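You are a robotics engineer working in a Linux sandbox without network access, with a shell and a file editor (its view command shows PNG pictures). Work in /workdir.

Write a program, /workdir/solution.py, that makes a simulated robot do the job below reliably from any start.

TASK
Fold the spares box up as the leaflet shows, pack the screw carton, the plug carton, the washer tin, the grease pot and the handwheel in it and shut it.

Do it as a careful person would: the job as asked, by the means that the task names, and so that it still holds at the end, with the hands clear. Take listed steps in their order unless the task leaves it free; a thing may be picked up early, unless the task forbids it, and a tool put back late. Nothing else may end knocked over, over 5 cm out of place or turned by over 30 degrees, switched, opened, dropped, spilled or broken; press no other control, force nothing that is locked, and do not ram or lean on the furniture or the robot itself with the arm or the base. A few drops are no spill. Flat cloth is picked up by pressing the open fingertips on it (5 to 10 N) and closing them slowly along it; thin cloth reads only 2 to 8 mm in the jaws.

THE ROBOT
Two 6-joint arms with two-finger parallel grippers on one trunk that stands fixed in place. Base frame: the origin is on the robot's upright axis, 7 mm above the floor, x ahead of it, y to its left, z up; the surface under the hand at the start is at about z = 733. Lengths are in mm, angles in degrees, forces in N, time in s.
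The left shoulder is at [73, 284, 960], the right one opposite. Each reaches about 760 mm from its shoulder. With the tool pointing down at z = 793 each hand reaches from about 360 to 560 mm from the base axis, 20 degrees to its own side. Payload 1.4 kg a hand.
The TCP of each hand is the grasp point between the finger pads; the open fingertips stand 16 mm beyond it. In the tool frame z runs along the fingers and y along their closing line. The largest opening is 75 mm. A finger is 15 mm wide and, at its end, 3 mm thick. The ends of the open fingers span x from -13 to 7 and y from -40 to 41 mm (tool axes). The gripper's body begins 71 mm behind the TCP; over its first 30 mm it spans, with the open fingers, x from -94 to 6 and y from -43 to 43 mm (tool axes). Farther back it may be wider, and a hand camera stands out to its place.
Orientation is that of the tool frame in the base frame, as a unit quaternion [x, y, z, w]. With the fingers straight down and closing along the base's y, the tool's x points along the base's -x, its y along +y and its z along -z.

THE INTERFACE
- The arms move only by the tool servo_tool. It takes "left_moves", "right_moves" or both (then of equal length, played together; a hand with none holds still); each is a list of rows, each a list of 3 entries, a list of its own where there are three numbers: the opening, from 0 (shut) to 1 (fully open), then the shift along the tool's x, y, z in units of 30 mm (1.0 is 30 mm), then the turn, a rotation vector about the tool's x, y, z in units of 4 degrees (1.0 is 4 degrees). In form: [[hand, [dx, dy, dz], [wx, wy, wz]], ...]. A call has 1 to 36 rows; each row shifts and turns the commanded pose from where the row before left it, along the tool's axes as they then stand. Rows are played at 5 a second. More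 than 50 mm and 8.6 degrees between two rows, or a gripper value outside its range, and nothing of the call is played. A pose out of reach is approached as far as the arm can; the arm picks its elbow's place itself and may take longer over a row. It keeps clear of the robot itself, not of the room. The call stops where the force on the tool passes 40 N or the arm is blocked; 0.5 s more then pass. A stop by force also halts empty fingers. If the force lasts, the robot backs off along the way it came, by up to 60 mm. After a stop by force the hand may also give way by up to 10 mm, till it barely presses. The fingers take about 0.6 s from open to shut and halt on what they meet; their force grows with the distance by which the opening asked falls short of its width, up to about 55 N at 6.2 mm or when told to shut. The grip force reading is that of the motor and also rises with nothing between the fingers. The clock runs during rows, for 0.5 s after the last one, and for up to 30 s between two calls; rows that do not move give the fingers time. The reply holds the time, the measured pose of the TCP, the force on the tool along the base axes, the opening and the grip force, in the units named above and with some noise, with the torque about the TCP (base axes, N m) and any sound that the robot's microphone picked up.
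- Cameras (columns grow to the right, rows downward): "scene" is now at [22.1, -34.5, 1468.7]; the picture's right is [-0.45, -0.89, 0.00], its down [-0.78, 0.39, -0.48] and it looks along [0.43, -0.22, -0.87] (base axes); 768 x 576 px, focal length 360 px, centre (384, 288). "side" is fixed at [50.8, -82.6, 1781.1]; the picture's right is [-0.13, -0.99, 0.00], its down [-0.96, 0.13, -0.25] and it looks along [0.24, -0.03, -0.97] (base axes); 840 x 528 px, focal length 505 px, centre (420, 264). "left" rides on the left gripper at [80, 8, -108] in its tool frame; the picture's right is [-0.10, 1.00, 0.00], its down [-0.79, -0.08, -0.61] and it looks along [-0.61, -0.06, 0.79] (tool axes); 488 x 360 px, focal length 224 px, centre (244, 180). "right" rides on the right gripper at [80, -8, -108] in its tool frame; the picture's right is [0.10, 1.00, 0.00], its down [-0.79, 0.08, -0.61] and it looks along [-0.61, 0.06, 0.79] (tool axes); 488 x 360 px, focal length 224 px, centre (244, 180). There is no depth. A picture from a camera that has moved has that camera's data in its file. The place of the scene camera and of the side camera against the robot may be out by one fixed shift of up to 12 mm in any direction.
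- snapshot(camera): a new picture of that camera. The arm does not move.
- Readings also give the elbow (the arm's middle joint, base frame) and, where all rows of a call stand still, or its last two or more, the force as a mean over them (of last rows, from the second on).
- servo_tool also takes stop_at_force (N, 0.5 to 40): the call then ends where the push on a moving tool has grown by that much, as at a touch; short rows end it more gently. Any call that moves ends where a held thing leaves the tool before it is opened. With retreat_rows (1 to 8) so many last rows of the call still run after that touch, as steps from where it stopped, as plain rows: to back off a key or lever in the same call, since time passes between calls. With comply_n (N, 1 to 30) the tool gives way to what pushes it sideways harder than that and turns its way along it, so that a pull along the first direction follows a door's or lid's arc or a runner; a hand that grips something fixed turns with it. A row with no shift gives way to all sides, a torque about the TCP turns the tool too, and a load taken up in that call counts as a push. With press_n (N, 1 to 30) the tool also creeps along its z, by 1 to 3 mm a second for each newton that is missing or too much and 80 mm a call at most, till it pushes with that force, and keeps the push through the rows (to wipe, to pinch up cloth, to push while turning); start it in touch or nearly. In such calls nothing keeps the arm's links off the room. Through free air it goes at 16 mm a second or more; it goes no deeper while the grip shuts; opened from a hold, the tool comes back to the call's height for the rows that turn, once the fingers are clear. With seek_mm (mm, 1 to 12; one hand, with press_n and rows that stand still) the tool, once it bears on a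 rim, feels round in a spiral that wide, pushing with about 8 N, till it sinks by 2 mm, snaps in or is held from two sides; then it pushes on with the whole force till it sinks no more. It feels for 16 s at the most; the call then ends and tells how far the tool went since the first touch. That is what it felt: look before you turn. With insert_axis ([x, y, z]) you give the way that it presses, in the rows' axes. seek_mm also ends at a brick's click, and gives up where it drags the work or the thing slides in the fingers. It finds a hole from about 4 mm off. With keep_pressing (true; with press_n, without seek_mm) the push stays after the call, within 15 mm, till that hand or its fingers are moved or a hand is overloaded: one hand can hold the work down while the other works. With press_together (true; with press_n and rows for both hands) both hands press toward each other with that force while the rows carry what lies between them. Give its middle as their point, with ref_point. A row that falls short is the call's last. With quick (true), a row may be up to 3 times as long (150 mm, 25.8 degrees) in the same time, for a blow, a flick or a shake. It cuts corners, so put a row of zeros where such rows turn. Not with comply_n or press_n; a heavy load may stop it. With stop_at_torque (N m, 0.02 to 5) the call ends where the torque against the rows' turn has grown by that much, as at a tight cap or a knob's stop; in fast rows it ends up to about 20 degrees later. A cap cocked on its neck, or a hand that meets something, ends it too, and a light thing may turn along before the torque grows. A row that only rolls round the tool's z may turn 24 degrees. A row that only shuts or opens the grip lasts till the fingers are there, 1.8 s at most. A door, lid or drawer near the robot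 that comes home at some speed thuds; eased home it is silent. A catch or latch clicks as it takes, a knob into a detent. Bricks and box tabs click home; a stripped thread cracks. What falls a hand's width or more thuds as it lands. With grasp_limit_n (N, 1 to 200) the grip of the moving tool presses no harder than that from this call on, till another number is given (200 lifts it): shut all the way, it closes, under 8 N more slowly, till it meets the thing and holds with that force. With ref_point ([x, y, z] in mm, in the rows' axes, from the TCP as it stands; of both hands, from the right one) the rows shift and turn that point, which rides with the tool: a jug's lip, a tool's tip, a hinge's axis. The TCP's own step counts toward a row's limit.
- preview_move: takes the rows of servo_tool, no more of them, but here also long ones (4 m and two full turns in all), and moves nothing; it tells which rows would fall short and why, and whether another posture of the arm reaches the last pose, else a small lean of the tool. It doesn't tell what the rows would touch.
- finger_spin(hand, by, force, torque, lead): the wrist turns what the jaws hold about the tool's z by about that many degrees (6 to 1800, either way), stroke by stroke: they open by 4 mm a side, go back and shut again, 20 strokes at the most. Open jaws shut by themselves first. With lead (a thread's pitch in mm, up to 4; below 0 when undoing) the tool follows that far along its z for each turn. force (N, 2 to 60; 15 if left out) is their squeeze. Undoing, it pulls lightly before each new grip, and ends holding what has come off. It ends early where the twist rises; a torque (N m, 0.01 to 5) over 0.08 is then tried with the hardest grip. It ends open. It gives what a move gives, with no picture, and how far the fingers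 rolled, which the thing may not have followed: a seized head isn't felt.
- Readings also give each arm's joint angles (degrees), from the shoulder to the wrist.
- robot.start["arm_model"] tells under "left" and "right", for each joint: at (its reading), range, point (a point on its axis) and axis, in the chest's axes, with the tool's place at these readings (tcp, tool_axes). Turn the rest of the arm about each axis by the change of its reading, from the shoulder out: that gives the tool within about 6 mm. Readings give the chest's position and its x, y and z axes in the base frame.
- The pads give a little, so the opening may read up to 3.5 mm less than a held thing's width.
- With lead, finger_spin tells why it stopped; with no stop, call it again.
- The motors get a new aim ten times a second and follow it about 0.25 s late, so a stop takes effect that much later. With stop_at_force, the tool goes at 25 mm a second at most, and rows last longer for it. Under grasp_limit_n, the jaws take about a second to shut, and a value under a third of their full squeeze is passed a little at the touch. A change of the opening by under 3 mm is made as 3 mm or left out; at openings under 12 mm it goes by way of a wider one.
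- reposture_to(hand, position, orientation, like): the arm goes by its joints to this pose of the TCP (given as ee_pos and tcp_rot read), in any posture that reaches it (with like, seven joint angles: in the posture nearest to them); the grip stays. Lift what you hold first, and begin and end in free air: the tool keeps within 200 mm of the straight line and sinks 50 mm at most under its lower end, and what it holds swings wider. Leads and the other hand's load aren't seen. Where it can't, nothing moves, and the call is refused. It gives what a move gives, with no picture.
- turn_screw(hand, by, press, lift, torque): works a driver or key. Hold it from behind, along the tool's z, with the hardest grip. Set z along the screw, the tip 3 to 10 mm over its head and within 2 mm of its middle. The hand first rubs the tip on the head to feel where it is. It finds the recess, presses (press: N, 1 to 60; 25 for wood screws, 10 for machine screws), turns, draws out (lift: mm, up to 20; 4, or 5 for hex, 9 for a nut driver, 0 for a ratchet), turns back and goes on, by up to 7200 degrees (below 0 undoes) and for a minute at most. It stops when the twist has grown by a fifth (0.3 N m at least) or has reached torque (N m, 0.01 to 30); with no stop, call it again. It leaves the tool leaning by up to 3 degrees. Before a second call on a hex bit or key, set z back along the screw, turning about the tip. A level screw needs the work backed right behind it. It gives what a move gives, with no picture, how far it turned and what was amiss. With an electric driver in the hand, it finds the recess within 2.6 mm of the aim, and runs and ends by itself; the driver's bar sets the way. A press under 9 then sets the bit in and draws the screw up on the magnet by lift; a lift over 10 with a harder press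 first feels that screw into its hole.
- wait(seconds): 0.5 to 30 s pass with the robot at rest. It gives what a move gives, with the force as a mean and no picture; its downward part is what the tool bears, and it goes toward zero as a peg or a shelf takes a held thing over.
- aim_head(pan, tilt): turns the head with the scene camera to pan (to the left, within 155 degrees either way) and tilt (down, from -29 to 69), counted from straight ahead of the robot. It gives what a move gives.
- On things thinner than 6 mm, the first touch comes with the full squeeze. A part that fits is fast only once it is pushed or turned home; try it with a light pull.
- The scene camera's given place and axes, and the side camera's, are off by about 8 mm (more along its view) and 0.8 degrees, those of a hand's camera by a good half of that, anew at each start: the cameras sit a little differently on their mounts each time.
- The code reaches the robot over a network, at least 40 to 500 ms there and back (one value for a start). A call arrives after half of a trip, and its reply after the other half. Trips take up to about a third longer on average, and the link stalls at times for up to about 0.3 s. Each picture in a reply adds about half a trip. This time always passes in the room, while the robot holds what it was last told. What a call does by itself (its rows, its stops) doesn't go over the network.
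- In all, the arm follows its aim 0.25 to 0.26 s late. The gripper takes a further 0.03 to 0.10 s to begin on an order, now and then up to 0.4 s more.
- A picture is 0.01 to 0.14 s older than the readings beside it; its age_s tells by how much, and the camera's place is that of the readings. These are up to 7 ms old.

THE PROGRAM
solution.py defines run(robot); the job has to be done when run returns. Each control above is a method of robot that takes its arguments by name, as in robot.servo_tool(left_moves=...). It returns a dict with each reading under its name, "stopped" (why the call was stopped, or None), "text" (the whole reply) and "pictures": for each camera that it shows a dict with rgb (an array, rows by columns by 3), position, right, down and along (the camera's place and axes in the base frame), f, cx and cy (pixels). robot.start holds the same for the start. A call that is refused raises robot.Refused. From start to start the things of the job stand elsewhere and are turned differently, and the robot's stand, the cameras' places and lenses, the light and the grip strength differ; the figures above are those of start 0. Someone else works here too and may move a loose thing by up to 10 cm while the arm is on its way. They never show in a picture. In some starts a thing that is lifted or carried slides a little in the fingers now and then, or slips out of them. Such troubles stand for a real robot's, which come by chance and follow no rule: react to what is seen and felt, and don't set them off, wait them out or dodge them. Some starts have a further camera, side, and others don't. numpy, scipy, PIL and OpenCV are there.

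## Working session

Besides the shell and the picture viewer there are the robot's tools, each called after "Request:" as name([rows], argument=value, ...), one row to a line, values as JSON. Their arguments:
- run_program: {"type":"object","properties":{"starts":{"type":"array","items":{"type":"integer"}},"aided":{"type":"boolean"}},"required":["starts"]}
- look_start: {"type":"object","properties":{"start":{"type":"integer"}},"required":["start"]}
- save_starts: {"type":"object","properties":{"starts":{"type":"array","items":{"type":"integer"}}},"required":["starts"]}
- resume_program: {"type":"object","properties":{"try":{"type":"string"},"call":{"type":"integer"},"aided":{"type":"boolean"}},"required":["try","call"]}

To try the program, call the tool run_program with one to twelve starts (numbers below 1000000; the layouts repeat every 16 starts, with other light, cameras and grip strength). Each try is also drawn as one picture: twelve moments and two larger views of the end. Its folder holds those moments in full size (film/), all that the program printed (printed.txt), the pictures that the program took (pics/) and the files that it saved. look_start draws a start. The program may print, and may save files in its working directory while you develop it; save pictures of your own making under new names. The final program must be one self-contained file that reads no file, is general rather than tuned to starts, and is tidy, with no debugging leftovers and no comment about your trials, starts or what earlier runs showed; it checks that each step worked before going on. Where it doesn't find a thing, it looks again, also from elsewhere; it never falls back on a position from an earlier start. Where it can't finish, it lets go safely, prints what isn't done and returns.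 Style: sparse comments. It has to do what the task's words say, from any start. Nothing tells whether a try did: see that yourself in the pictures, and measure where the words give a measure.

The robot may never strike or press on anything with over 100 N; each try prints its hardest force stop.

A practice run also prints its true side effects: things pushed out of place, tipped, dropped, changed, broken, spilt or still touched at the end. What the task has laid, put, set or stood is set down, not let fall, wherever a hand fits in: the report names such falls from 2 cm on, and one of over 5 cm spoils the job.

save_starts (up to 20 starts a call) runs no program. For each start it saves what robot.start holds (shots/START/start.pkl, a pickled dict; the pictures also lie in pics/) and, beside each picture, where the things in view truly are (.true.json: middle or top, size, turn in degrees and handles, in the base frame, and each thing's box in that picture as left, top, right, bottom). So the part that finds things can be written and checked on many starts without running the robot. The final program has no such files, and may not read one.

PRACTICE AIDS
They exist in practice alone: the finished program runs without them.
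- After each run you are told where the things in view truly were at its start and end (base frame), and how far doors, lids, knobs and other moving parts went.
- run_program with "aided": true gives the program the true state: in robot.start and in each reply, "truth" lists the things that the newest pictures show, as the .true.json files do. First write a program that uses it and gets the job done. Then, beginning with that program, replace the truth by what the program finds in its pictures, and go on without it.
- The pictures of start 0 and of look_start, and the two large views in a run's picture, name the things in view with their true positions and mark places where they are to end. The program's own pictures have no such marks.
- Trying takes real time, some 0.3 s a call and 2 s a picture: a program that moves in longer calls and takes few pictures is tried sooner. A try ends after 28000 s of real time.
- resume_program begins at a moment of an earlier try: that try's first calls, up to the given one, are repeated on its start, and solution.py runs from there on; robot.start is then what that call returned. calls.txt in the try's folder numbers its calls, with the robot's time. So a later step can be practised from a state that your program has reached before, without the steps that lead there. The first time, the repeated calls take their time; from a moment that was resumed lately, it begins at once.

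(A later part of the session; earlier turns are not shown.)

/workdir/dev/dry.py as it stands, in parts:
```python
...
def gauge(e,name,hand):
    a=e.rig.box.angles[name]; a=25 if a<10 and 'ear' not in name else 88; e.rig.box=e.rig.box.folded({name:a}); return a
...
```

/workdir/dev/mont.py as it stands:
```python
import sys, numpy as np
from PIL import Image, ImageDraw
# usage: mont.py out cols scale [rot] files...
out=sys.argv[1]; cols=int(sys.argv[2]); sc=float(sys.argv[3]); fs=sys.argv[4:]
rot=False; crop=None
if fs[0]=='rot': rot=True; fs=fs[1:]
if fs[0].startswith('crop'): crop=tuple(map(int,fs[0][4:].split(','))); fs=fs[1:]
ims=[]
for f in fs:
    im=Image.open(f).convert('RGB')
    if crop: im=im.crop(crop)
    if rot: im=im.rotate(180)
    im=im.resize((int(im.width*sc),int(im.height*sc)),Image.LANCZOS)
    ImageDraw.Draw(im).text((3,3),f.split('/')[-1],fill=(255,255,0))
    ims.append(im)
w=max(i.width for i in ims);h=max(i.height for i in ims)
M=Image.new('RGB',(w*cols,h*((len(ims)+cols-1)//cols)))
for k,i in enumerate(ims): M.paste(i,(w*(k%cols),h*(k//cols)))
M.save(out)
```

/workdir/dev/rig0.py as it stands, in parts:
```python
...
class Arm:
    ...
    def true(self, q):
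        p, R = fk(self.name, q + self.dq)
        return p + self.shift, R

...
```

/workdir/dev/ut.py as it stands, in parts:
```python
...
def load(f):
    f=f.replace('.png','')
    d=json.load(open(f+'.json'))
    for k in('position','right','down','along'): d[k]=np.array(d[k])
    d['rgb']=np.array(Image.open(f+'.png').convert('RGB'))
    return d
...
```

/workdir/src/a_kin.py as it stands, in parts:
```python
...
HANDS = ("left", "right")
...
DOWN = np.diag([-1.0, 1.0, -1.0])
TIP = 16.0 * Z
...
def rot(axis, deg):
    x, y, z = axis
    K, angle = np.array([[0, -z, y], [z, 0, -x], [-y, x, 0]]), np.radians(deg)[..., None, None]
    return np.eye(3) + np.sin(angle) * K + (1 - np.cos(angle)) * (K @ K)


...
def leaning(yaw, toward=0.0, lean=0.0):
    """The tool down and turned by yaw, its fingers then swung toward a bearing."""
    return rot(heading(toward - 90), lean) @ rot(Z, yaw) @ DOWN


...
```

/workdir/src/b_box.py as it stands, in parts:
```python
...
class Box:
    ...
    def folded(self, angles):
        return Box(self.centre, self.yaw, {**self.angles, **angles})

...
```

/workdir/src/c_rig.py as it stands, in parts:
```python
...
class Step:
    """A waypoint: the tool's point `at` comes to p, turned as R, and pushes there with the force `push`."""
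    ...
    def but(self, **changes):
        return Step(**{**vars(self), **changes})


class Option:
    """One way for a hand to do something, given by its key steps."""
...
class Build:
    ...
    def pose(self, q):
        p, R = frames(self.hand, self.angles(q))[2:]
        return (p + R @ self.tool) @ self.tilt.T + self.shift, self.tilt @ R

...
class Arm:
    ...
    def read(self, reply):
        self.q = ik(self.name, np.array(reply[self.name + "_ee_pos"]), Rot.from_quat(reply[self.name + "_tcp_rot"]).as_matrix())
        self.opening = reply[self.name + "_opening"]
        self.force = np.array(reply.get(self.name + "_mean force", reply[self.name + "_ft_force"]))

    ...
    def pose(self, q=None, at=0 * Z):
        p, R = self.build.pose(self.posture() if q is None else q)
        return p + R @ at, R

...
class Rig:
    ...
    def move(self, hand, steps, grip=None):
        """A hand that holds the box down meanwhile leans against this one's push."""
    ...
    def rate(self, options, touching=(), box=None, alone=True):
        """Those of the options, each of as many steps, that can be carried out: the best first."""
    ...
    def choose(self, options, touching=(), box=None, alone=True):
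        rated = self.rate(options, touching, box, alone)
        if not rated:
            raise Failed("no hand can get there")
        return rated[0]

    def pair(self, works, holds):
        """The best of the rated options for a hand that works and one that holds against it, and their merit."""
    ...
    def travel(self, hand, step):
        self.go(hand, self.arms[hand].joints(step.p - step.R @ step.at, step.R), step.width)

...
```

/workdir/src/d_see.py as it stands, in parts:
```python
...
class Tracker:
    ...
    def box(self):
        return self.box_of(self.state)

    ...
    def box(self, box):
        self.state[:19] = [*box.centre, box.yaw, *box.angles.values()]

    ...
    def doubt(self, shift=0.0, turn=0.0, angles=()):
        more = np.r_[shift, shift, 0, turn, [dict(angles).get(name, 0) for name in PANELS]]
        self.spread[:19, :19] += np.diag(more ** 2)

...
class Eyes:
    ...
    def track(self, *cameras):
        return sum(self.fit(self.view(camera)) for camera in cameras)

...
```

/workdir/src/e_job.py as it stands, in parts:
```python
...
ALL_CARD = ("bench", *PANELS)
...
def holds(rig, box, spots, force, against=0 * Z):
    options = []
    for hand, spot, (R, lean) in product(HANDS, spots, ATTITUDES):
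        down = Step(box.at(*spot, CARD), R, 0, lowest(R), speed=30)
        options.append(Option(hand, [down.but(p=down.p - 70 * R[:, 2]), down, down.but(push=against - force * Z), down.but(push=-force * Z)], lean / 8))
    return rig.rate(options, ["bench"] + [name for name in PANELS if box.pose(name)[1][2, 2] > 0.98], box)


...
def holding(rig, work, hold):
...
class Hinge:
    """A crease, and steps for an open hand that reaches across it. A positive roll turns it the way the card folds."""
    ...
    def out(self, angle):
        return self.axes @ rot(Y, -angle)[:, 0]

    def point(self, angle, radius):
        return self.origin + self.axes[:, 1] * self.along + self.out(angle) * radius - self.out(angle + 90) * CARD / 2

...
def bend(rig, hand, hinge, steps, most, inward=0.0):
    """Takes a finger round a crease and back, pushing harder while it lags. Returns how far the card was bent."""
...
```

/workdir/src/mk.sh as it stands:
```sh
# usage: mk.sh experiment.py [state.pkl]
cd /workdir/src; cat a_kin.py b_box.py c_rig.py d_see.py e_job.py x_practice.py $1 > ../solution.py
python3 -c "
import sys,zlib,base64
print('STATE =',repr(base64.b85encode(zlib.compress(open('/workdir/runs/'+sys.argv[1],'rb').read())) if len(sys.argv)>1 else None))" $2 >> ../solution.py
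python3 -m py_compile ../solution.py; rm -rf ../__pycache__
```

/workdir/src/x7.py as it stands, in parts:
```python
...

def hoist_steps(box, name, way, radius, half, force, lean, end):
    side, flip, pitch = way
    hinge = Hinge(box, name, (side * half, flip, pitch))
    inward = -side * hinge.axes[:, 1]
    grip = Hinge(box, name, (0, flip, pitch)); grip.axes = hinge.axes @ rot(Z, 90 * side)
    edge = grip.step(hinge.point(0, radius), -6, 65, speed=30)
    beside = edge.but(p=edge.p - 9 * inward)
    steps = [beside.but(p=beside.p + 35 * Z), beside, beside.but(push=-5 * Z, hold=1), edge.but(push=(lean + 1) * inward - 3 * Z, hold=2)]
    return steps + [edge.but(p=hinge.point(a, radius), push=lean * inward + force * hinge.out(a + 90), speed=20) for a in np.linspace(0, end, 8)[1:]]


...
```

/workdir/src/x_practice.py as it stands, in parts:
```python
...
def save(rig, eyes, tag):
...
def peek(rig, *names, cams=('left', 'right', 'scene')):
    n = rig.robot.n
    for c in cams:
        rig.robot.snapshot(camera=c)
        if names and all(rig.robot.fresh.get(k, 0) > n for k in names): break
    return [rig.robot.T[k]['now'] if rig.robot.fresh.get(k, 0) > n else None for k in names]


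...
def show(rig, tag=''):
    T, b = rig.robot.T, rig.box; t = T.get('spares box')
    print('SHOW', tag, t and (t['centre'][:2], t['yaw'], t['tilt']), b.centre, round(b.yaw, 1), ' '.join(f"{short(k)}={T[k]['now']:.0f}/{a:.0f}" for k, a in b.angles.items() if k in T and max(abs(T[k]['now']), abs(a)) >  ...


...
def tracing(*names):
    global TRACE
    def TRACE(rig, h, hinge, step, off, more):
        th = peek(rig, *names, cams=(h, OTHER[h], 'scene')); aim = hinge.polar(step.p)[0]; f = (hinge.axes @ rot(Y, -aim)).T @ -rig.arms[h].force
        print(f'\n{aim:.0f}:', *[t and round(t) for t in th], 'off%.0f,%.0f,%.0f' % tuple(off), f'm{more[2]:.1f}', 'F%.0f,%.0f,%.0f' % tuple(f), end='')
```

```bash
cd /workdir && for r in 050 051 052 053; do echo == $r; cat runs/${r}_start12/printed.txt | cut -c1-260 | tail -42; done; cat src/x7a.py
```

```text
== 050
right (0, 1, 10) -12.812368684997676 [ 0. 25.  3.]
peak 60 more -1.6 n8 15 r47 y-4 a66 F-14,-1,-6 H26 | SHOW  ([360.0, 20.0], 53.0, 0) [373.   15.2 740.7] 53.1 wt=3/3 iw=35/35 ls=76/76 lfe=74/74 rs=84/84 rfe=79/79 rbe=70/70
pinch 2.2 [5.5, 10.3, 69.6]

10: 13 10 65 off-2,-4,3 m0.0 F-0,-0,2
20: 29 9 52 off0,-4,-4 m0.8 F-2,-4,3
30: 38 8 47 off1,-3,-3 m-0.1 F-2,-4,4
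40: 46 7 41 off2,-3,-3 m-0.9 F-2,-5,4
50: 55 6 36 off3,-3,-2 m-1.6 F-1,-4,5
60: 63 5 32 off2,-2,-1 m-2.1 F-1,-8,5
70: 73 4 25 off3,-2,-2 m-2.3 F1,-8,5
80: 82 3 20 off3,-2,-1 m-2.7 F0,-6,5
90: 91 2 15 off3,-2,-1 m-3.0 F-1,-7,5peak 91 more -3.3 n9 91 r48 y1 a92 F-1,-7,5 H20 | SHOW  ([360.0, 20.0], 53.0, 0) [372.4  15.7 740.7] 53.0 fw=46/46 wt=4/4 iw=39/39 ls=76/76 lfe=74/74 rs=80/80 rfe=79/79 rbe=70/70
<raised@56>

46 43: 48 5 43 76 off6,1,1 P-2,0,0 F-4,-7,-0
46 43: 48 5 43 76 off6,1,0 P-1,0,0 F1,4,0
57 50: 57 7 57 75 off4,1,5 P-3,0,-3 F-4,-5,-2
57 50: 58 7 57 75 off5,0,4 P-2,0,-1 F-3,-4,-1
68 58: 72 8 57 75 off4,0,3 P-3,0,-1 F-3,-4,-1
79 65: 80 9 61 75 off-1,0,3 P-2,0,-2 F-2,-4,-1
90 73: 86 10 68 76 off-7,0,-0 P-1,0,-2 F-3,-3,-3
90 73: 88 10 68 76 off-5,0,1 P-1,0,-2 F-2,-1,-2
90 85: 91 10 69 76 off-2,-1,-4 P-1,0,-4 F-1,0,-5
90 100: 92 10 72 77 off-4,-0,-9 P-1,0,-5 F-0,2,-8
90 100: 92 11 76 78 off-4,0,-7 P-1,0,-8 F-1,2,-10
90 115: 92 12 78 79 off-2,0,-13 P-2,0,-9 F-3,-2,-15
90 115: 92 13 79 79 off-3,0,-12 P-2,0,-13 F-2,4,-18
90 130: 92 14 82 80 off0,1,-18 P-2,0,-14 F-3,2,-21
90 130: 92 14 84 81 off-0,1,-17 P-2,0,-14 F-3,2,-22
90 145: 92 13 88 81 off4,1,-22 P-4,0,-12 F-4,0,-17
90 145: 91 13 91 82 off3,1,-21 P-3,1,-12 F-2,1,-17
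90 160: 90 14 116 84 off3,0,-19 P-5,1,-9 F-4,2,-15
90 160: 90 15 118 84 off3,1,-18 P-4,1,-9 F-4,2,-17
90 175: 90 16 122 85 off4,1,-20 P-5,1,-7 F-5,-0,-16
90 175: 90 16 126 86 off4,1,-20 P-4,1,-7 F-5,1,-15
shut 13.4 [90.5, 18.8, 128.1]
[90.3, 14.5, 127.3]
SHOW  ([359.0, 20.0], 53.0, 0) [370.3  15.7 740.8] 52.7 fw=52/53 wt=7/7 iw=75/75 ls=83/83 lfe=82/82 rs=84/83 rfe=83/83 rbe=70/70
<front@113>
== 051
right (0, 1, 10) -14.176829511402799 [25. 50.  3.]

53 82: 66 7 85 None off20,4 P-4,-2 F-2,-0 w-0
53 82: 66 7 85 None off19,3 P-2,-1 F-4,0 w-0
53 82: 60 7 85 None off11,2 P-0,0 F-1,0 w-0
53 82: 55 7 84 None off5,1 P1,1 F0,0 w-0
65 90: 55 8 90 None off-8,2 P1,-1 F-2,-1 w-0
65 90: 58 8 90 None off-5,2 P0,-1 F-2,-0 w-0
78 99: 72 9 97 None off-4,3 P-0,-3 F-1,-2 w-1
90 107: 89 9 97 None off1,1 P-1,-4 F-2,-4 w0
90 120: 88 11 107 85 off3,1 P-1,-4 F-1,-3 w-0
90 130: 87 11 114 85 off-1,-1 P-0,-4 F-0,-5 w0
90 140: 90 14 124 85 off-3,-1 P-0,-4 F-2,-4 w-1
90 150: 90 17 126 86 off-3,-4 P-1,-5 F-3,-7 w-1
90 160: 90 22 127 86 off-2,-7 P-1,-5 F-2,-6 w1
90 160: 90 22 127 86 off-2,-7 P-1,-7 F-2,-10 w1
90 160: 90 23 127 86 off-2,-7 P-1,-9 F-2,-8 w1
90 160: 90 26 128 87 off-2,-6 P-2,-12 F0,-12 w1
90 170: 90 36 125 87 off-2,-5 P-2,-12 F-2,-11 w1
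90 180: 91 51 123 87 off-2,-6 P-2,-12 F-3,-12 w1
90 180: 90 55 121 88 off-2,-5 P-2,-14 F-3,-14 w1
shut 8.1 [90.6, 57.6, 121.7]
[88.8, 40.7, 111.8]

ERR Failed('the arms were stopped: stopped in row 5 (left hand): the force on the tool passed its limit at 40 N (the readings are from after the stop); the commanded pose is now the measured one') ['main:1350', 'move:399', 'play:390']
== 052
right (-40, 1, 10) -18.262416131352925 [25. 50.  3.]

shut 8.1 [90.6, 57.0, 122.2]
<pinched@39>
[-0.1 -0.6 -0.8]
0 [90.5, 59.7, 119.7] 0.94 8.7
6 [90.5, 59.7, 119.7] 1.53 8.7
12 [90.5, 59.8, 119.7] 6.42 8.7
18 [90.5, 59.8, 119.6] 11.4 8.7
24 [90.5, 59.8, 119.6] 17.44 8.7
[56.9, 33.2, 75.9]
SHOW  ([363.0, 18.0], 53.0, 0) [374.9  13.7 740.9] 52.5 fw=53/53 wt=33/34 iw=76/75 ls=83/83 lfe=82/82 rs=84/84 rfe=82/83 rbe=70/70
<front@62>

ERR Failed('end') ['main:1361']
== 053
right (-1, 1, 0) -20.433185808841685 [ 25. -55.   3.]

6: 6 2 1 off-4,-3,-0 m0.0 F-1,3,3
12: 10 3 2 off-3,-3,2 m-0.0 F-0,6,3
18: 0 0 1 off-3,-30,-9 m0.5 F-1,1,0
24: 0 0 1 off-2,-24,-4 m-1.9 F-1,-0,1
30: 0 0 1 off-1,-19,1 m-3.0 F-2,-3,1
36: 0 0 1 off-1,-17,2 m-2.6 F-1,0,1
42: 0 0 1 off-1,-18,0 m-2.1 F-0,-2,2peak 42 more -2.1 n7 0 r87 y-78 a41 F-1,-2,1 H26 | SHOW  ([355.0, 27.0], 54.0, 0) [367.8  22.3 741. ] 54.2 ls=76/76 lfe=74/74 rs=84/84 rfe=79/79 rbe=70/70
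<hoist@34>


def roll_steps(box, way):
    hinge, steps = Hinge(box, "front wall", way), []
    a0, t0 = box.angles["front wall"], box.angles["wall top"] + box.angles["inner wall"]
    for wall, top in [*zip(np.linspace(a0, 90, 5), np.linspace(t0, t0 + 30, 5)), *((90, top) for top in np.arange(175, t0 + 35, -15)[::-1])]:
        inner = Hinge(box.folded({"front wall": wall, "wall top": top / 2}), "inner wall", way)
        total = wall + top
        if total < 100:
            p = inner.point(top / 2, 44.6) - 16 * Z + 6 * hinge.out(0)
        else:
            p = inner.point(top / 2, 29) + 2.7 * (total < 180) * hinge.out(0)
        p[2] = max(p[2], box.centre[2] + 4)
        width = min(50, (hinge.origin - p) @ hinge.out(0) + np.interp(top, (115, 145), (16, 2))) if top > 95 else 50
        push = np.interp(top, (40, 90, 130, 175), (1.5, 9, 8, 1)) * -Z * (total > 90) - hinge.out(0) * np.interp(total, (a0 + t0, a0 + t0 + 20, 130, 180, 220, 260), (2, 4, 5, 2, 2, 6))
        steps.append((wall, top, hinge.step(p, np.interp(top, (40, 90, 130, 175), (0, -8, -8, 0)), width, -1, push=push, speed=35)))
    return steps


def main(rig, eyes):
    name='front wall'; box=rig.box; options=[]; N=('front wall','wall top','inner wall')
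    for way in product((-20,0,20), (1, -1), range(-30, 31, 10)):
        hinge = Hinge(box, name, way)
        steps = lift_steps(hinge, 100.5, 3, 0, 35)[:4] + [s for _,_,s in roll_steps(box.folded({name:15}), way)[::4]]
        options += [Option(hand, steps, abs(way[2]) / 6 + abs(way[0]) / 40, way) for hand in HANDS]
    work,hold,m=rig.pair(rig.rate(options, ALL_CARD, box), holds(rig, box, list(product((-55,-25,0,25,55),(0,25,50))), 19, 5 * box.crease(name)[1][:, 0]))
    print(work.hand,work.way,m,box.axes.T @ (hold.steps[1].p - box.centre)); h=work.hand
    with holding(rig,work,hold):
        eyes.tracker.doubt(3, 1); eyes.track("scene", h)
        hinge=Hinge(rig.box,name,work.way); hinge.name=name
        hinge=Hinge(rig.box,'wall top',work.way); hinge.name='wall top'
        steps=lift_steps(hinge,51,5,0,40,15)
        rig.move(h,steps[:4]); bend(rig,h,hinge,steps[4:],4)
        beside = hinge.step(hinge.point(25, 51) + 15 * hinge.out(0), -8, 55)
        rig.move(h, [beside, beside.but(p=beside.p + 40 * Z)])
        eyes.gauge(name,h); show(rig)
        hinge=Hinge(rig.box,'wall top',work.way); edge=Hinge(rig.box,'inner wall',work.way).point(rig.box.angles['inner wall'],44.6); start,span=hinge.polar(edge)
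        rig.move(h,sweep_steps(hinge,span,4,start,85))
        hinge=Hinge(rig.box,name,work.way); hinge.name=name
        steps=[hinge.step(hinge.point(a,52),a/4-5,0,push=hinge.out(a+90)*np.interp(a,(0,15,90),(0,5,8)),speed=30).but(at=TIP+30*Z) for a in range(0,91,10)]
        rig.move(h,[steps[0].but(hold=5)],40); print('pinch',rig.arms[h].opening,peek(rig,*N))
        tracing(*N); bend(rig,h,hinge,steps[1:],6)
        p,R=rig.arms[h].pose(at=TIP); rig.move(h,[Step(p,R,50,hold=3),Step(p+40*Z,R,50)])
        eyes.gauge(name,h); show(rig)
        save(rig,eyes,'raised'); hinge=Hinge(rig.box,name,work.way)
        steps=roll_steps(rig.box,work.way); s=steps[0][2]; s=s.but(p=s.p+10*hinge.out(0),push=0*Z)
        rig.move(h,[s.but(p=s.p+50*Z),s]); more=np.zeros(3); arm=rig.arms[h]
        for wall,top,s in steps:
            for _ in range(2):
                d=s.but(push=s.push+more); rig.move(h,[d]); off=s.p-arm.reached(d)
                print(f'\n{wall:.0f} {top:.0f}:',*[t and round(t) for t in peek(rig,*N,'left side',cams=(h,OTHER[h],'scene'))],'off%.0f,%.0f,%.0f'%tuple(off@hinge.axes),'P%.0f,%.0f,%.0f'%tuple(d.push@hinge.axes),'F%.0f,%.0f,%.0f'%tuple(-arm.force@hinge.axes),end='')
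                more=np.clip(more+off*(0.1,0.1,0.25),-6,6)
                if np.linalg.norm(off)<6: break
            if rig.robot.T and sum(rig.robot.T[k]['now'] for k in N)<wall+top-45: return
        rig.move(h,[d.but(width=0,at=TIP,p=hinge.point(90,14)-4.8*hinge.out(0),hold=6)],35); print('\nshut',arm.opening,peek(rig,*N))
        rig.move(h,[d.but(width=30,at=TIP,p=hinge.point(90,14)-4.8*hinge.out(0),hold=3,push=0*Z)]); print(peek(rig,*N))
        p,R=arm.pose(at=TIP); rig.move(h,[Step(p+60*Z,R,30)])
        eyes.gauge(name,h); show(rig)
    save(rig,eyes,'front')
```

```bash
cd /workdir/src && cat x8.py; cat ../dev/dry.py; cat > x9.py <<'EOF'


def main(rig, eyes):
    N=('front wall','wall top','inner wall'); h='right'; arm=rig.arms[h]; hinge=Hinge(rig.box,N[0])
    p,R=arm.pose(arm.aim,TIP); s=Step(p,R,0,hold=3)
    def go(tag,d,grip):
        rig.move(h,[d],grip); print(tag,grip,peek(rig,*N,cams=(h,'left','scene')),arm.opening,'F%.0f,%.0f'%tuple((-arm.force@hinge.axes)[::2]),((arm.pose(at=TIP)[0]-hinge.origin)@hinge.axes)[::2])
    go('rest',s,10)
    for roll in (10,20,30,0):
        go(f'roll{roll}',s.but(R=rot(hinge.axes[:,1],-roll)@R,p=p-R@(0,0,25),at=TIP-25*Z,push=-6*Z),20)
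    for grip in (15,28):
        for f in (15,28):
            go(f'down{f}',s.but(push=-f*Z),grip)
EOF
sh mk.sh x9.py 052_start12/pinched.pkl && python3 ../dev/dry.py
```

```text
def main(rig, eyes):
  span=49
  for name,spots,al in (('left side',[(55,0)],(0,)),):
    work, hold, _ = plan_sweep(rig, rig.box, name, span, 8, al, spots)
    h=work.hand; hold.steps[-1].push=hold.steps[-1].push*.9
    with holding(rig, work, hold):
        for rep in range(3):
            eyes.tracker.doubt(2,1); eyes.track(h)
            H=Hinge(rig.box,name,work.way)
            e=H.step(H.point(0,span),-8,15,speed=30); b=e.but(p=e.p+9*H.out(0))
            rig.travel(h,b.but(p=b.p+25*Z)); print('\n',name,end=': ')
            def at(a=12,fr=15,roll=-8,hold=1): return H.step(H.point(a,span),roll,15,push=-fr*H.out(a)+min(a*.42,7)*H.out(a+90),speed=15,hold=hold)
            rig.move(h,[b,b.but(push=-5*Z,hold=1),e.but(push=-10*H.out(0)-3*Z,hold=3),at(4),at(8)])
            for a in (12,13.5,15,16.5,18,20,23,26,30,35,40,46):
                s=at(a); rig.move(h,[s]); th,=peek(rig,name,cams=(h,)); d=H.axes.T@(rig.arms[h].pose(at=s.at)[0]-H.origin); f=rig.arms[h].force
                print(f'{th or 0:.1f}/{d[2]-49*np.sin(np.radians(th or 0)):.1f}/{f@H.out(th):.0f},{-f@H.out(th+90):.0f}/{np.linalg.norm(rig.arms[hold.hand].force):.0f}',end=' ')
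                if th<a-12: break
            rig.move(h,[s.but(push=0*Z),b.but(p=b.p+45*Z)])
            if th>25: break
  show(rig)
import sys,pickle,numpy as np,time,os
sys.path.insert(0,'/workdir'); sys.dont_write_bytecode=True; os.chdir('/tmp')
import solution as S
class Fake:
    class Refused(Exception): pass
    def __init__(s,n):
        s.start=pickle.load(open(f'/workdir/shots/{n}/start.pkl','rb')); s.r={k:v for k,v in s.start.items() if k!='arm_model'}; s.r['text']=''
    def put(s,h,q): p,R=S.frames(h,q)[2:]; s.r[h+'_ee_pos']=p;s.r[h+'_tcp_rot']=S.Rot.from_matrix(R).as_quat()
    def servo_tool(s,**k):
        for h in S.HANDS: s.put(h,s.rig.arms[h].aim)
        return s.r
    def __getattr__(s,n): return lambda **k:s.r
S.tracing=S.brief=S.say=S.show=S.save=S.adopt=lambda *a,**k:None
S.peek=lambda rig,*n,**k:[0]*len(n)
S.FLEX*=0
S.Eyes.track=lambda *a:50
def gauge(e,name,hand):
    a=e.rig.box.angles[name]; a=25 if a<10 and 'ear' not in name else 88; e.rig.box=e.rig.box.folded({name:a}); return a
S.Eyes.gauge=gauge
t=time.time(); f=Fake(0); rig,eyes=S.begin(f,S.STATE); f.rig=rig
S.main(rig,eyes)
print('dry ok',round(time.time()-t))
rest 10 [0, 0, 0] 74.9 F0,-1 [-4.4 16.8]
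roll10 20 [0, 0, 0] 74.9 F0,-1 [ 1.7 17.1]
roll20 20 [0, 0, 0] 74.9 F0,-1 [ 5.9 18.2]
roll30 20 [0, 0, 0] 74.9 F0,-1 [ 9.9 20.3]
roll0 20 [0, 0, 0] 74.9 F0,-1 [-4.3 17.1]
down15 15 [0, 0, 0] 74.9 F0,-1 [-4.3 17.1]
down28 15 [0, 0, 0] 74.9 F0,-1 [-4.3 17.1]
down15 28 [0, 0, 0] 74.9 F0,-1 [-4.3 17.1]
down28 28 [0, 0, 0] 74.9 F0,-1 [-4.3 17.1]
dry ok 0
```

Request:
resume_program(try="052_start12", call=477, aided=true)

```text
start 12: the program ran to its end; ended at 780 s after 18 calls; force stops 0; side effects: spares front is still touched; spares inner is still touched; picture: runs/055_start12/film.png
truly, at the start (base frame, mm): spares box middle [340.0, 34.0, 742.0], turned 44.0 degrees; screw carton middle [490.0, -228.0, 752.0], turned -105.0 degrees; spares box inside top [339.0, 35.0, 744.0], turned 44.0 degrees; plug carton middle [673.0, -34.0, 752.0], turned -43.0 degrees; washer tin middle [559.0, -162.0, 751.0], turned 178.0 degrees; grease pot middle [594.0, -225.0, 753.0], turned -139.0 degrees; handwheel middle [603.0, 69.0, 753.0], turned 52.0 degrees; spares box back wall middle [259.0, 117.0, 742.0], turned to -0.0 degrees (shut 90.0, open 0.0); spares box left front ear middle [332.0, -138.0, 742.0], turned to -0.0 degrees (shut 90.0, open 0.0); spares box right side middle [430.0, 122.0, 742.0], turned to 0.0 degrees (shut 90.0, open 0.0); spares box right back ear middle [349.0, 205.0, 742.0], turned to 0.0 degrees (shut 90.0, open 0.0); leaflet middle [459.0, 287.0, 888.0], turned -51.0 degrees; spares box left side middle [250.0, -54.0, 742.0], turned to 0.0 degrees (shut 90.0, open 0.0); spares box left back ear middle [169.0, 29.0, 742.0], turned to 0.0 degrees (shut 90.0, open 0.0); spares box front wall middle [421.0, -49.0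, 742.0], turned to -0.0 degrees (shut 90.0, open 0.0); spares box lid middle [181.0, 196.0, 742.0], turned to 0.0 degrees (shut 90.0, open 0.0)
truly, at the end (base frame, mm): spares box middle [363.0, 20.0, 742.0], turned 53.0 degrees; screw carton middle [490.0, -228.0, 752.0], turned -105.0 degrees; spares box inside top [362.0, 21.0, 744.0], turned 53.0 degrees; plug carton middle [673.0, -34.0, 752.0], turned -43.0 degrees; washer tin middle [559.0, -162.0, 751.0], turned 178.0 degrees; grease pot middle [594.0, -225.0, 753.0], turned -139.0 degrees; handwheel middle [642.0, 34.0, 753.0], turned 51.0 degrees; spares box left front ear middle [390.0, -92.0, 768.0], turned to 90.0 degrees (shut 90.0, open 0.0); spares box inner wall middle [431.0, -32.0, 770.0], turned to 118.8 degrees (shut 90.0, open 0.0); spares box front wall middle [436.0, -35.0, 767.0], turned to 90.5 degrees (shut 90.0, open 0.0); spares box wall top middle [434.0, -33.0, 793.0], turned to 60.7 degrees (shut 90.0, open 0.0); spares box right back ear middle [331.0, 139.0, 768.0], turned to 70.0 degrees (shut 90.0, open 0.0); spares box back wall middle [270.0, 90.0, 742.0], turned to -0.0 degrees (shut 90.0, open 0.0); spares box left side middle [302.0, -62.0, 767.0], turned to 88.0 degrees (shut 90.0, open 0.0); spares box right front ear middle [478.0, 25.0, 768.0], turned to 90.0 degrees (shut 90.0, open 0.0); spares box left back ear middle [209.0, 8.0, 767.0], turned to 1.0 degrees (shut 90.0, open 0.0)
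truly, parts that move: spares box back wall turns from 90 (shut) to 0 (open) degrees: -0 at the start, -0 to -0 on the way, -0 at the end; spares box left front ear turns from 90 (shut) to 0 (open) degrees: -0 at the start, -0 to 110.1 on the way, 90 at the end; spares box right side turns from 90 (shut) to 0 (open) degrees: 0 at the start, 0 to 87.8 on the way, 87.8 at the end; spares box right back ear turns from 90 (shut) to 0 (open) degrees: 0 at the start, 0 to 70 on the way, 70 at the end; spares box left side turns from 90 (shut) to 0 (open) degrees: 0 at the start, 0 to 88 on the way, 88 at the end; spares box left back ear turns from 90 (shut) to 0 (open) degrees: 0 at the start, 0 to 1 on the way, 1 at the end; spares box front wall turns from 90 (shut) to 0 (open) degrees: -0 at the start, -0 to 90.6 on the way, 90.5 at the end; spares box lid turns from 90 (shut) to 0 (open) degrees: 0 at the start, 0 to 0 on the way, -0 at the end
rest 10 [90.5, 59.5, 119.9] 8.7 F-1,-1 [-1.9 21.6]
roll10 20 [90.5, 60.0, 119.4] 10.9 F-3,-8 [-1.2 21.2]
roll20 20 [90.5, 60.5, 119.0] 15.7 F-3,-7 [ 0.3 20.8]
roll30 20 [90.5, 60.8, 118.8] 20.4 F-1,-10 [ 1.9 22.3]
roll0 20 [90.5, 60.2, 119.3] 8.7 F1,-6 [-2.8 18.4]
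down15 15 [90.5, 60.2, 119.3] 8.7 F-0,-15 [-3.3 18.2]
down28 15 [90.5, 60.6, 118.9] 9.0 F0,-27 [-4.5 11.4]
down15 28 [90.5, 60.7, 118.8] 8.4 F-0,-16 [-3.6 14.3]
down28 28 [90.5, 60.7, 118.8] 8.4 F-1,-27 [-4.5 11.8]
```

```bash
cd /workdir && ls runs/055_start12 runs/055_start12/pics runs/055_start12/film; python3 - <<'EOF'
import json,glob
d=json.load(open(sorted(glob.glob('/workdir/shots/12/pics/*side*.true.json') or glob.glob('/workdir/shots/12/pics/*scene*.true.json'))[0]))
for t in d if isinstance(d,list) else d.values(): 
    if 'box' in str(t): print(t)
EOF
python3 dev/mont.py v/m.png 2 1.6 $(ls runs/055_start12/pics/*right.png | sed -n '1p;4p')
```

```text
runs/055_start12:
calls.txt
film
film.png
pics
printed.txt
solution.py

runs/055_start12/film:
00_697s.png
01_697s.png
02_734s.png
03_734s.png
04_734s.png
05_734s.png
06_775s.png
07_775s.png
08_775s.png
09_775s.png
10_780s.png
11_780s.png

runs/055_start12/pics:
539_right.json
539_right.png
541_right.json
541_right.png
543_right.json
543_right.png
545_right.json
545_right.png
547_right.json
547_right.png
549_right.json
549_right.png
552_right.json
552_right.png
554_right.json
554_right.png
556_right.json
556_right.png
[{'name': 'spares box', 'centre': [340.0, 34.0, 742.0], 'size': [203.0, 183.0, 3.0], 'yaw': 44.0, 'tilt': 0, 'foot_top_z': [741.0, 744.0], 'box': [347, 238, 483, 347]}, {'name': 'screw carton', 'centre': [490.0, -228.0, 752.0], 'size': [68.0, 44.0, 22.0], 'yaw': -105.0, 'tilt': 0, 'foot_top_z': [741.0, 763.0], 'box': [431, 417, 472, 466]}, {'name': 'spares box inside', 'top': [339.0, 35.0, 744.0], 'size': [176.0, 146.0], 'yaw': 44.0}, {'name': 'plug carton', 'centre': [673.0, -34.0, 752.0], 'size': [54.0, 40.0, 22.0], 'yaw': -43.0, 'tilt': 0, 'foot_top_z': [741.0, 763.0], 'box': [559, 347, 596, 384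]}, {'name': 'washer tin', 'centre': [559.0, -162.0, 751.0], 'size': [46.0, 46.0, 20.0], 'yaw': 178.0, 'tilt': 0, 'foot_top_z': [741.0, 761.0], 'box': [486, 402, 512, 429]}, {'name': 'grease pot', 'centre': [594.0, -225.0, 753.0], 'size': [40.0, 40.0, 24.0], 'yaw': -139.0, 'tilt': 0, 'foot_top_z': [741.0, 765.0], 'box': [497, 446, 522, 471]}, {'name': 'handwheel', 'centre': [603.0, 69.0, 753.0], 'size': [47.0, 46.0, 24.0], 'yaw': 52.0, 'tilt': 0, 'foot_top_z': [741.0, 765.0], 'box': [538, 290, 564, 316]}, {'name': 'spares box back wall', 'centre': [259.0, 117.0, 742.0], 'moves': 'turns', 'axis': [0.72, 0.7, 0.0], 'pivot': [276.0, 99.0, 742.0], 'now': -0.0, 'shut_open': [90.0, 0.0], 'box': [337, 213, 430, 263]}, {'name': 'spares box left front ear', 'centre': [332.0, -138.0, 742.0], 'handles': [[355.0, -148.0, 742.0]], 'moves': 'turns', 'axis': [-0.72, -0.7, 0.0], 'pivot': [311.0, -118.0, 742.0], 'now': -0.0, 'shut_open': [90.0, 0.0], 'box': [365, 346, 398, 371]}, {'name': 'spares box right side', 'centre': [430.0, 122.0, 742.0], 'moves': 'turns', 'axis': [0.7, -0.72, 0.0], 'pivot': [413.0, 105.0, 742.0], 'now': 0.0, 'shut_open': [90.0, 0.0], 'box': [452, 226, 504, 297]}, {'name': 'spares box right back ear', 'centre': [349.0, 205.0, 742.0], 'handles': [[332.0, 217.0, 742.0]], 'moves': 'turns', 'axis': [0.72, 0.7, 0.0], 'pivot': [369.0, 185.0, 742.0], 'now': 0.0, 'shut_open': [90.0, 0.0]}, {'name': 'leaflet', 'centre': [459.0, 287.0, 888.0], 'size': [420.0, 121.0, 295.0], 'yaw': -51.0, 'tilt': 0, 'foot_top_z': [741.0, 1035.0], 'box': [447, 0, 613, 286]}, {'name': 'spares box left side', 'centre': [250.0, -54.0, 742.0], 'moves': 'turns', 'axis': [-0.7, 0.72, 0.0], 'pivot': [267.0, -37.0, 742.0], 'now': 0.0, 'shut_open': [90.0, 0.0], 'box': [325, 265, 387, 358]}, {'name': 'spares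 box left back ear', 'centre': [169.0, 29.0, 742.0], 'handles': [[161.0, 51.0, 742.0]], 'moves': 'turns', 'axis': [0.72, 0.7, 0.0], 'pivot': [188.0, 8.0, 742.0], 'now': 0.0, 'shut_open': [90.0, 0.0], 'box': [319, 242, 346, 275]}, {'name': 'spares box front wall', 'centre': [421.0, -49.0, 742.0], 'moves': 'turns', 'axis': [-0.72, -0.7, 0.0], 'pivot': [404.0, -32.0, 742.0], 'now': -0.0, 'shut_open': [90.0, 0.0], 'box': [388, 299, 496, 372]}, {'name': 'spares box lid', 'centre': [181.0, 196.0, 742.0], 'moves': 'turns', 'axis': [0.72, 0.7, 0.0], 'pivot': [242.0, 134.0, 742.0], 'now': 0.0, 'shut_open': [90.0, 0.0], 'box': [332, 134, 405, 241]}]
```

View /workdir/v/m.png

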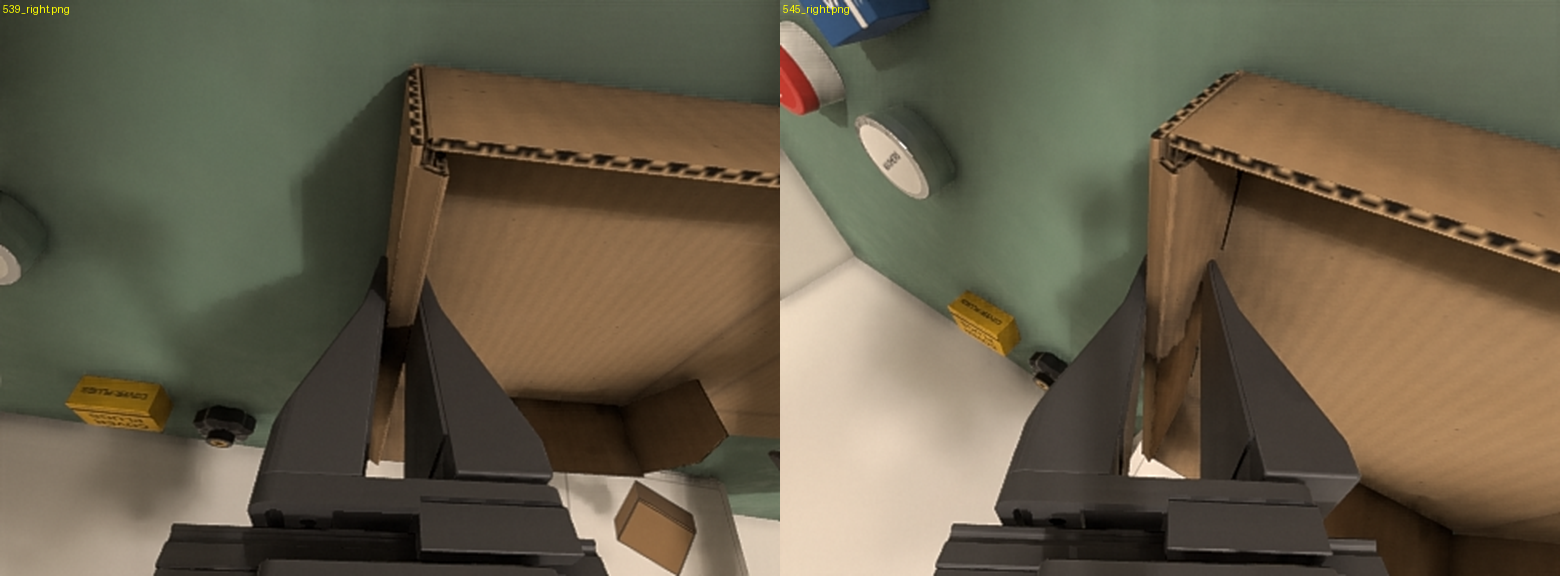

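```bash
cd /workdir/src && cat > x9.py <<'EOF'


def main(rig, eyes):
    N=('front wall','wall top','inner wall'); h='left'; arm=rig.arms[h]; hinge=Hinge(rig.box,N[0]); other=rig.arms['right']
    p,R=other.pose(other.aim,TIP); rig.move('right',[Step(p,R,0,hold=2)],10)
    options=[]
    for along,lean,toward,yaw in product((-85,10,40,60,80),(0,15,30,45),range(0,360,30),range(0,360,30)):
        R=leaning(yaw,toward,lean)
        across=abs(R[:,0]@hinge.axes[:,0])
        s=Step(hinge.origin+hinge.axes@(-5,along,54),R,0,TIP,speed=30)
        options.append(Option(h,[s.but(p=s.p+25*Z),s,s.but(push=-25*Z)],lean/8+20*(1-across)+30*abs(R[:,2]@hinge.axes[:,0]),(along,lean,across)))
    best=rig.choose(options,ALL_CARD,rig.box.folded({k:90 for k in N}),alone=False); print(best.way,best.merit,best.steps[0].R[:,2]@hinge.axes)
    rig.box=rig.box.folded({k:90 for k in N})
    p,R=arm.pose(arm.aim,TIP); rig.move(h,[Step(p,R,0),Step(p-60*R[:,2],R,0)])
    rig.travel(h,best.steps[0]); s=best.steps[1]; more=0*Z
    for _ in range(3):
        d=s.but(p=s.p+8*Z+more,hold=2); rig.move(h,[d]); off=s.p+8*Z-arm.pose(at=TIP)[0]; more=more+off*0.8
    for f in (4,10,16,22,28,33):
        rig.move(h,[s.but(p=s.p+more,push=-f*Z,hold=2)])
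        print(f,peek(rig,*N,cams=('right',h,'scene')),other.opening,'F%.0f,%.0f'%tuple((-arm.force@hinge.axes)[::2]),((arm.pose(at=TIP)[0]-hinge.origin)@hinge.axes))
    rig.robot.snapshot(camera=h)
    p,R=other.pose(other.aim,TIP); rig.move('right',[Step(p,R,50,hold=4)]); print(peek(rig,*N))
    rig.move(h,best.steps[1::-1]); print(peek(rig,*N))
EOF
sh mk.sh x9.py 052_start12/pinched.pkl && python3 ../dev/dry.py
```

```text
(80, 30, np.float64(0.9511713870307925)) -29.828008609337985 [ 0.3 -0.4 -0.9]
4 [0, 0, 0] 74.9 F-0,-0 [-5. 80. 54.]
10 [0, 0, 0] 74.9 F-0,-0 [-5. 80. 54.]
16 [0, 0, 0] 74.9 F-0,-0 [-5. 80. 54.]
22 [0, 0, 0] 74.9 F-0,-0 [-5. 80. 54.]
28 [0, 0, 0] 74.9 F-0,-0 [-5. 80. 54.]
33 [0, 0, 0] 74.9 F-0,-0 [-5. 80. 54.]
[0, 0, 0]
[0, 0, 0]
dry ok 1
```

Request:
resume_program(try="052_start12", call=477, aided=true)

```text
start 12: the program ran to its end; ended at 790 s after 23 calls; force stops 0; side effects: spares front is still touched; spares inner is still touched; picture: runs/056_start12/film.png
truly, at the start (base frame, mm): spares box middle [340.0, 34.0, 742.0], turned 44.0 degrees; screw carton middle [490.0, -228.0, 752.0], turned -105.0 degrees; spares box inside top [339.0, 35.0, 744.0], turned 44.0 degrees; plug carton middle [673.0, -34.0, 752.0], turned -43.0 degrees; washer tin middle [559.0, -162.0, 751.0], turned 178.0 degrees; grease pot middle [594.0, -225.0, 753.0], turned -139.0 degrees; handwheel middle [603.0, 69.0, 753.0], turned 52.0 degrees; spares box back wall middle [259.0, 117.0, 742.0], turned to -0.0 degrees (shut 90.0, open 0.0); spares box left front ear middle [332.0, -138.0, 742.0], turned to -0.0 degrees (shut 90.0, open 0.0); spares box right side middle [430.0, 122.0, 742.0], turned to 0.0 degrees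 (shut 90.0, open 0.0); spares box right back ear middle [349.0, 205.0, 742.0], turned to 0.0 degrees (shut 90.0, open 0.0); leaflet middle [459.0, 287.0, 888.0], turned -51.0 degrees; spares box left side middle [250.0, -54.0, 742.0], turned to 0.0 degrees (shut 90.0, open 0.0); spares box left back ear middle [169.0, 29.0, 742.0], turned to 0.0 degrees (shut 90.0, open 0.0); spares box front wall middle [421.0, -49.0, 742.0], turned to -0.0 degrees (shut 90.0, open 0.0); spares box lid middle [181.0, 196.0, 742.0], turned to 0.0 degrees (shut 90.0, open 0.0)
truly, at the end (base frame, mm): spares box middle [389.0, 18.0, 742.0], turned 49.0 degrees; screw carton middle [490.0, -228.0, 752.0], turned -105.0 degrees; spares box inside top [388.0, 19.0, 744.0], turned 49.0 degrees; plug carton middle [673.0, -34.0, 752.0], turned -43.0 degrees; washer tin middle [559.0, -162.0, 751.0], turned 178.0 degrees; grease pot middle [594.0, -225.0, 753.0], turned -139.0 degrees; handwheel middle [642.0, 34.0, 753.0], turned 51.0 degrees; spares box left front ear middle [408.0, -96.0, 769.0], turned to 89.0 degrees (shut 90.0, open 0.0); spares box inner wall middle [443.0, -28.0, 784.0], turned to 86.1 degrees (shut 90.0, open 0.0); spares box front wall middle [460.0, -43.0, 767.0], turned to 84.9 degrees (shut 90.0, open 0.0); spares box wall top middle [460.0, -43.0, 794.0], turned to 41.3 degrees (shut 90.0, open 0.0); spares box right front ear middle [505.0, 16.0, 769.0], turned to 89.0 degrees (shut 90.0, open 0.0); spares box right side middle [457.0, 96.0, 767.0], turned to 86.0 degrees (shut 90.0, open 0.0); spares box left side middle [322.0, -60.0, 767.0], turned to 86.0 degrees (shut 90.0, open 0.0); spares box right back ear middle [366.0, 141.0, 769.0], turned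 to 69.9 degrees (shut 90.0, open 0.0); spares box back wall middle [301.0, 94.0, 742.0], turned to 0.1 degrees (shut 90.0, open 0.0)
truly, parts that move: spares box back wall turns from 90 (shut) to 0 (open) degrees: -0 at the start, -0 to 0.1 on the way, 0.1 at the end; spares box left front ear turns from 90 (shut) to 0 (open) degrees: -0 at the start, -0 to 90 on the way, 89 at the end; spares box right side turns from 90 (shut) to 0 (open) degrees: 0 at the start, 0 to 88.3 on the way, 86 at the end; spares box right back ear turns from 90 (shut) to 0 (open) degrees: 0 at the start, 0 to 70 on the way, 69.9 at the end; spares box left side turns from 90 (shut) to 0 (open) degrees: 0 at the start, 0 to 88.3 on the way, 86 at the end; spares box left back ear turns from 90 (shut) to 0 (open) degrees: 0 at the start, 0 to 1 on the way, 1 at the end; spares box front wall turns from 90 (shut) to 0 (open) degrees: -0 at the start, -0 to 90.5 on the way, 84.9 at the end; spares box lid turns from 90 (shut) to 0 (open) degrees: 0 at the start, 0 to 0 on the way, 0 at the end
(80, 30, np.float64(0.9511713870307925)) -26.4920192163036 [ 0.3 -0.4 -0.9]
4 [90.5, 59.8, 119.6] 8.7 F6,-8 [-13.8  75.5  60.8]
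10 [90.5, 60.1, 119.3] 8.7 F-1,-15 [-14.8  74.3  58.5]
16 [90.5, 60.5, 119.0] 8.7 F-0,-20 [-15.5  74.5  57.1]
22 [90.5, 61.1, 118.5] 8.7 F-0,-26 [-17.4  74.6  54.3]
28 [90.4, 69.6, 110.4] 9.0 F3,-28 [-30.8  82.   35.2]
33 [90.4, 69.6, 110.4] 9.0 F2,-31 [-33.3  81.9  29.6]
[88.0, 58.2, 92.4]
[84.9, 41.3, 86.1]
```

```bash
cd /workdir/src && python3 - <<'EOF'
s=open('x7.py').read()
a=s.index('def hoist_steps'); b=s.index('def main')
s=s[:a]+'''def tab_steps(box, way, end):
    along, pitch = way
    hinge = Hinge(box, "front wall", (along, 1, 0))
    edge = Step(hinge.point(0, 100.5), hinge.axes @ rot(Y, -pitch) @ DOWN, 52, TIP + 6 * X, speed=30)
    beside = edge.but(p=edge.p + 11 * hinge.out(0))
    steps = [beside.but(p=beside.p + 35 * Z), beside, beside.but(push=-5 * Z, hold=1), edge.but(push=-5 * hinge.out(0) - 3 * Z, hold=2)]
    steps.append(steps[-1].but(width=0, hold=6))
    return steps + [edge.but(p=hinge.point(a, 100.5), width=0, push=hinge.out(a) + 3 * hinge.out(a + 90), speed=30) for a in np.linspace(0, end, 10)[1:]]


def hoist(rig):
    name='front wall'; box=rig.box; options=[]; N=('front wall','wall top','inner wall'); eyes=rig.eyes
    for way in product((55.5, -55.5), (5,)):
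        steps = tab_steps(box, way, 70)
        options += [Option(hand, steps[:4]+steps[-1:], 0, way) for hand in HANDS]
    work,hold,m=rig.pair(rig.rate(options, ALL_CARD, box), holds(rig, box, list(product((-55,-25,0,25,55),(-25,0,25,50))), 16))
    print(work.hand,work.way,m,box.axes.T @ (hold.steps[1].p - box.centre)); h=work.hand
    with holding(rig,work,hold):
        eyes.tracker.doubt(3, 1); eyes.track("scene", h)
        hinge=Hinge(rig.box,name); hinge.name=name; tracing(*N)
        steps=tab_steps(rig.box, work.way, 70)
        rig.move(h,steps[:5],25); print('opening',rig.arms[h].opening); peek(rig,cams=(h,))
        if rig.arms[h].opening<20: return
        bend(rig,h,hinge,steps[5:],4); print('opening',rig.arms[h].opening)
        p,R=rig.arms[h].pose(at=TIP); rig.move(h,[Step(p,R,65,hold=3),Step(p+40*Z+10*hinge.out(0),R,65)])
        eyes.gauge(name,h); show(rig)
    save(rig,eyes,'hoist')


'''+s[b:]
open('x7b.py','w').write(s)
EOF
sh mk.sh x7b.py 046_start12/ears.pkl && python3 ../dev/dry.py | cut -c1-200 | head -5
```

```text
right (-55.5, 5) -8.880631518352963 [-55.  50.   3.]
opening 74.9
peak 70 more 1.4 n9 opening 74.9
right (-20, 1, 10) -13.172919548071697 [25. 50.  3.]
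```

Request:
resume_program(try="046_start12", call=325, aided=true)

```text
start 12: the program ran to its end; ended at 629 s after 40 calls; force stops 0; side effects: none; picture: runs/057_start12/film.png
truly, at the start (base frame, mm): spares box middle [340.0, 34.0, 742.0], turned 44.0 degrees; screw carton middle [490.0, -228.0, 752.0], turned -105.0 degrees; spares box inside top [339.0, 35.0, 744.0], turned 44.0 degrees; plug carton middle [673.0, -34.0, 752.0], turned -43.0 degrees; washer tin middle [559.0, -162.0, 751.0], turned 178.0 degrees; grease pot middle [594.0, -225.0, 753.0], turned -139.0 degrees; handwheel middle [603.0, 69.0, 753.0], turned 52.0 degrees; spares box back wall middle [259.0, 117.0, 742.0], turned to -0.0 degrees (shut 90.0, open 0.0); spares box left front ear middle [332.0, -138.0, 742.0], turned to -0.0 degrees (shut 90.0, open 0.0); spares box right side middle [430.0, 122.0, 742.0], turned to 0.0 degrees (shut 90.0, open 0.0); spares box right back ear middle [349.0, 205.0, 742.0], turned to 0.0 degrees (shut 90.0, open 0.0); leaflet middle [459.0, 287.0, 888.0], turned -51.0 degrees; spares box left side middle [250.0, -54.0, 742.0], turned to 0.0 degrees (shut 90.0, open 0.0); spares box left back ear middle [169.0, 29.0, 742.0], turned to 0.0 degrees (shut 90.0, open 0.0); spares box front wall middle [421.0, -49.0, 742.0], turned to -0.0 degrees (shut 90.0, open 0.0); spares box lid middle [181.0, 196.0, 742.0], turned to 0.0 degrees (shut 90.0, open 0.0)
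truly, at the end (base frame, mm): spares box middle [354.0, 28.0, 742.0], turned 53.0 degrees; screw carton middle [490.0, -228.0, 752.0], turned -105.0 degrees; spares box inside top [353.0, 29.0, 744.0], turned 53.0 degrees; plug carton middle [673.0, -34.0, 752.0], turned -43.0 degrees; washer tin middle [559.0, -162.0, 751.0], turned 178.0 degrees; grease pot middle [594.0, -225.0, 753.0], turned -139.0 degrees; handwheel middle [642.0, 34.0, 753.0], turned 51.0 degrees; spares box left side middle [290.0, -59.0, 766.0], turned to 75.9 degrees (shut 90.0, open 0.0); spares box back wall middle [261.0, 97.0, 742.0], turned to -0.0 degrees (shut 90.0, open 0.0); spares box left back ear middle [197.0, 11.0, 766.0], turned to 1.0 degrees (shut 90.0, open 0.0); spares box right back ear middle [322.0, 149.0, 769.0], turned to 70.0 degrees (shut 90.0, open 0.0); spares box right side middle [416.0, 111.0, 767.0], turned to 83.8 degrees (shut 90.0, open 0.0); spares box left front ear middle [384.0, -94.0, 773.0], turned to 73.5 degrees (shut 90.0, open 0.0); spares box front wall middle [447.0, -42.0, 743.0], turned to 1.0 degrees (shut 90.0, open 0.0); spares box right front ear middle [474.0, 33.0, 770.0], turned to 78.9 degrees (shut 90.0, open 0.0); spares box lid middle [171.0, 163.0, 742.0], turned to 0.0 degrees (shut 90.0, open 0.0)
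truly, parts that move: spares box back wall turns from 90 (shut) to 0 (open) degrees: -0 at the start, -0 to -0 on the way, -0 at the end; spares box left front ear turns from 90 (shut) to 0 (open) degrees: -0 at the start, -0 to 73.6 on the way, 73.5 at the end; spares box right side turns from 90 (shut) to 0 (open) degrees: 0 at the start, 0 to 83.8 on the way, 83.8 at the end; spares box right back ear turns from 90 (shut) to 0 (open) degrees: 0 at the start, 0 to 70.1 on the way, 70 at the end; spares box left side turns from 90 (shut) to 0 (open) degrees: 0 at the start, 0 to 75.9 on the way, 75.9 at the end; spares box left back ear turns from 90 (shut) to 0 (open) degrees: 0 at the start, 0 to 1 on the way, 1 at the end; spares box front wall turns from 90 (shut) to 0 (open) degrees: -0 at the start, -0 to 1 on the way, 1 at the end; spares box lid turns from 90 (shut) to 0 (open) degrees: 0 at the start, 0 to 0 on the way, 0 at the end
right (-55.5, 5) -8.880631518352963 [-55.  50.   3.]
opening 32.2

8: 1 0 0 off-5,-4,-6 m0.0 F-0,0,1
16: 1 0 0 off-4,-0,-2 m-1.5 F-2,-3,1
23: 1 0 0 off-0,2,-0 m-2.1 F-1,-2,1
31: 1 0 0 off2,2,1 m-2.2 F-0,-2,1
39: 1 0 0 off1,1,-1 m-1.9 F-1,-5,1
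47: 1 0 0 off1,-0,-1 m-2.1 F-3,-5,2
54: 1 0 0 off-1,-0,1 m-2.5 F-2,-2,1
62: 1 0 0 off1,1,-1 m-2.2 F-0,-2,2
70: 1 0 0 off1,0,-2 m-2.5 F-1,-1,1peak 71 more -3.0 n9 1 r99 y-56 a71 F-1,-1,-0 H17 | opening 0.0
SHOW  ([354.0, 28.0], 53.0, 0) [367.1  22.7 740.8] 53.4 ls=76/76 lfe=74/73 rs=84/84 rfe=79/79 rbe=70/70
<hoist@40>
```

```bash
cd /workdir && ls runs/057_start12/pics/*.png | head -8; python3 dev/mont.py v/m.png 2 3.5 150,90,350,240 $(ls runs/057_start12/pics/*right.png | sed -n '2p;3p')
```

```text
runs/057_start12/pics/383_scene.png
runs/057_start12/pics/385_right.png
runs/057_start12/pics/387_right.png
runs/057_start12/pics/390_right.png
runs/057_start12/pics/392_right.png
runs/057_start12/pics/394_right.png
runs/057_start12/pics/396_right.png
runs/057_start12/pics/398_right.pngTraceback (most recent call last):
  File "/workdir/dev/mont.py", line 10, in <module>
    im=Image.open(f).convert('RGB')
       ~~~~~~~~~~^^^
    fp = builtins.open(filename, "rb")
FileNotFoundError: [Errno 2] No such file or directory: '150,90,350,240'
```

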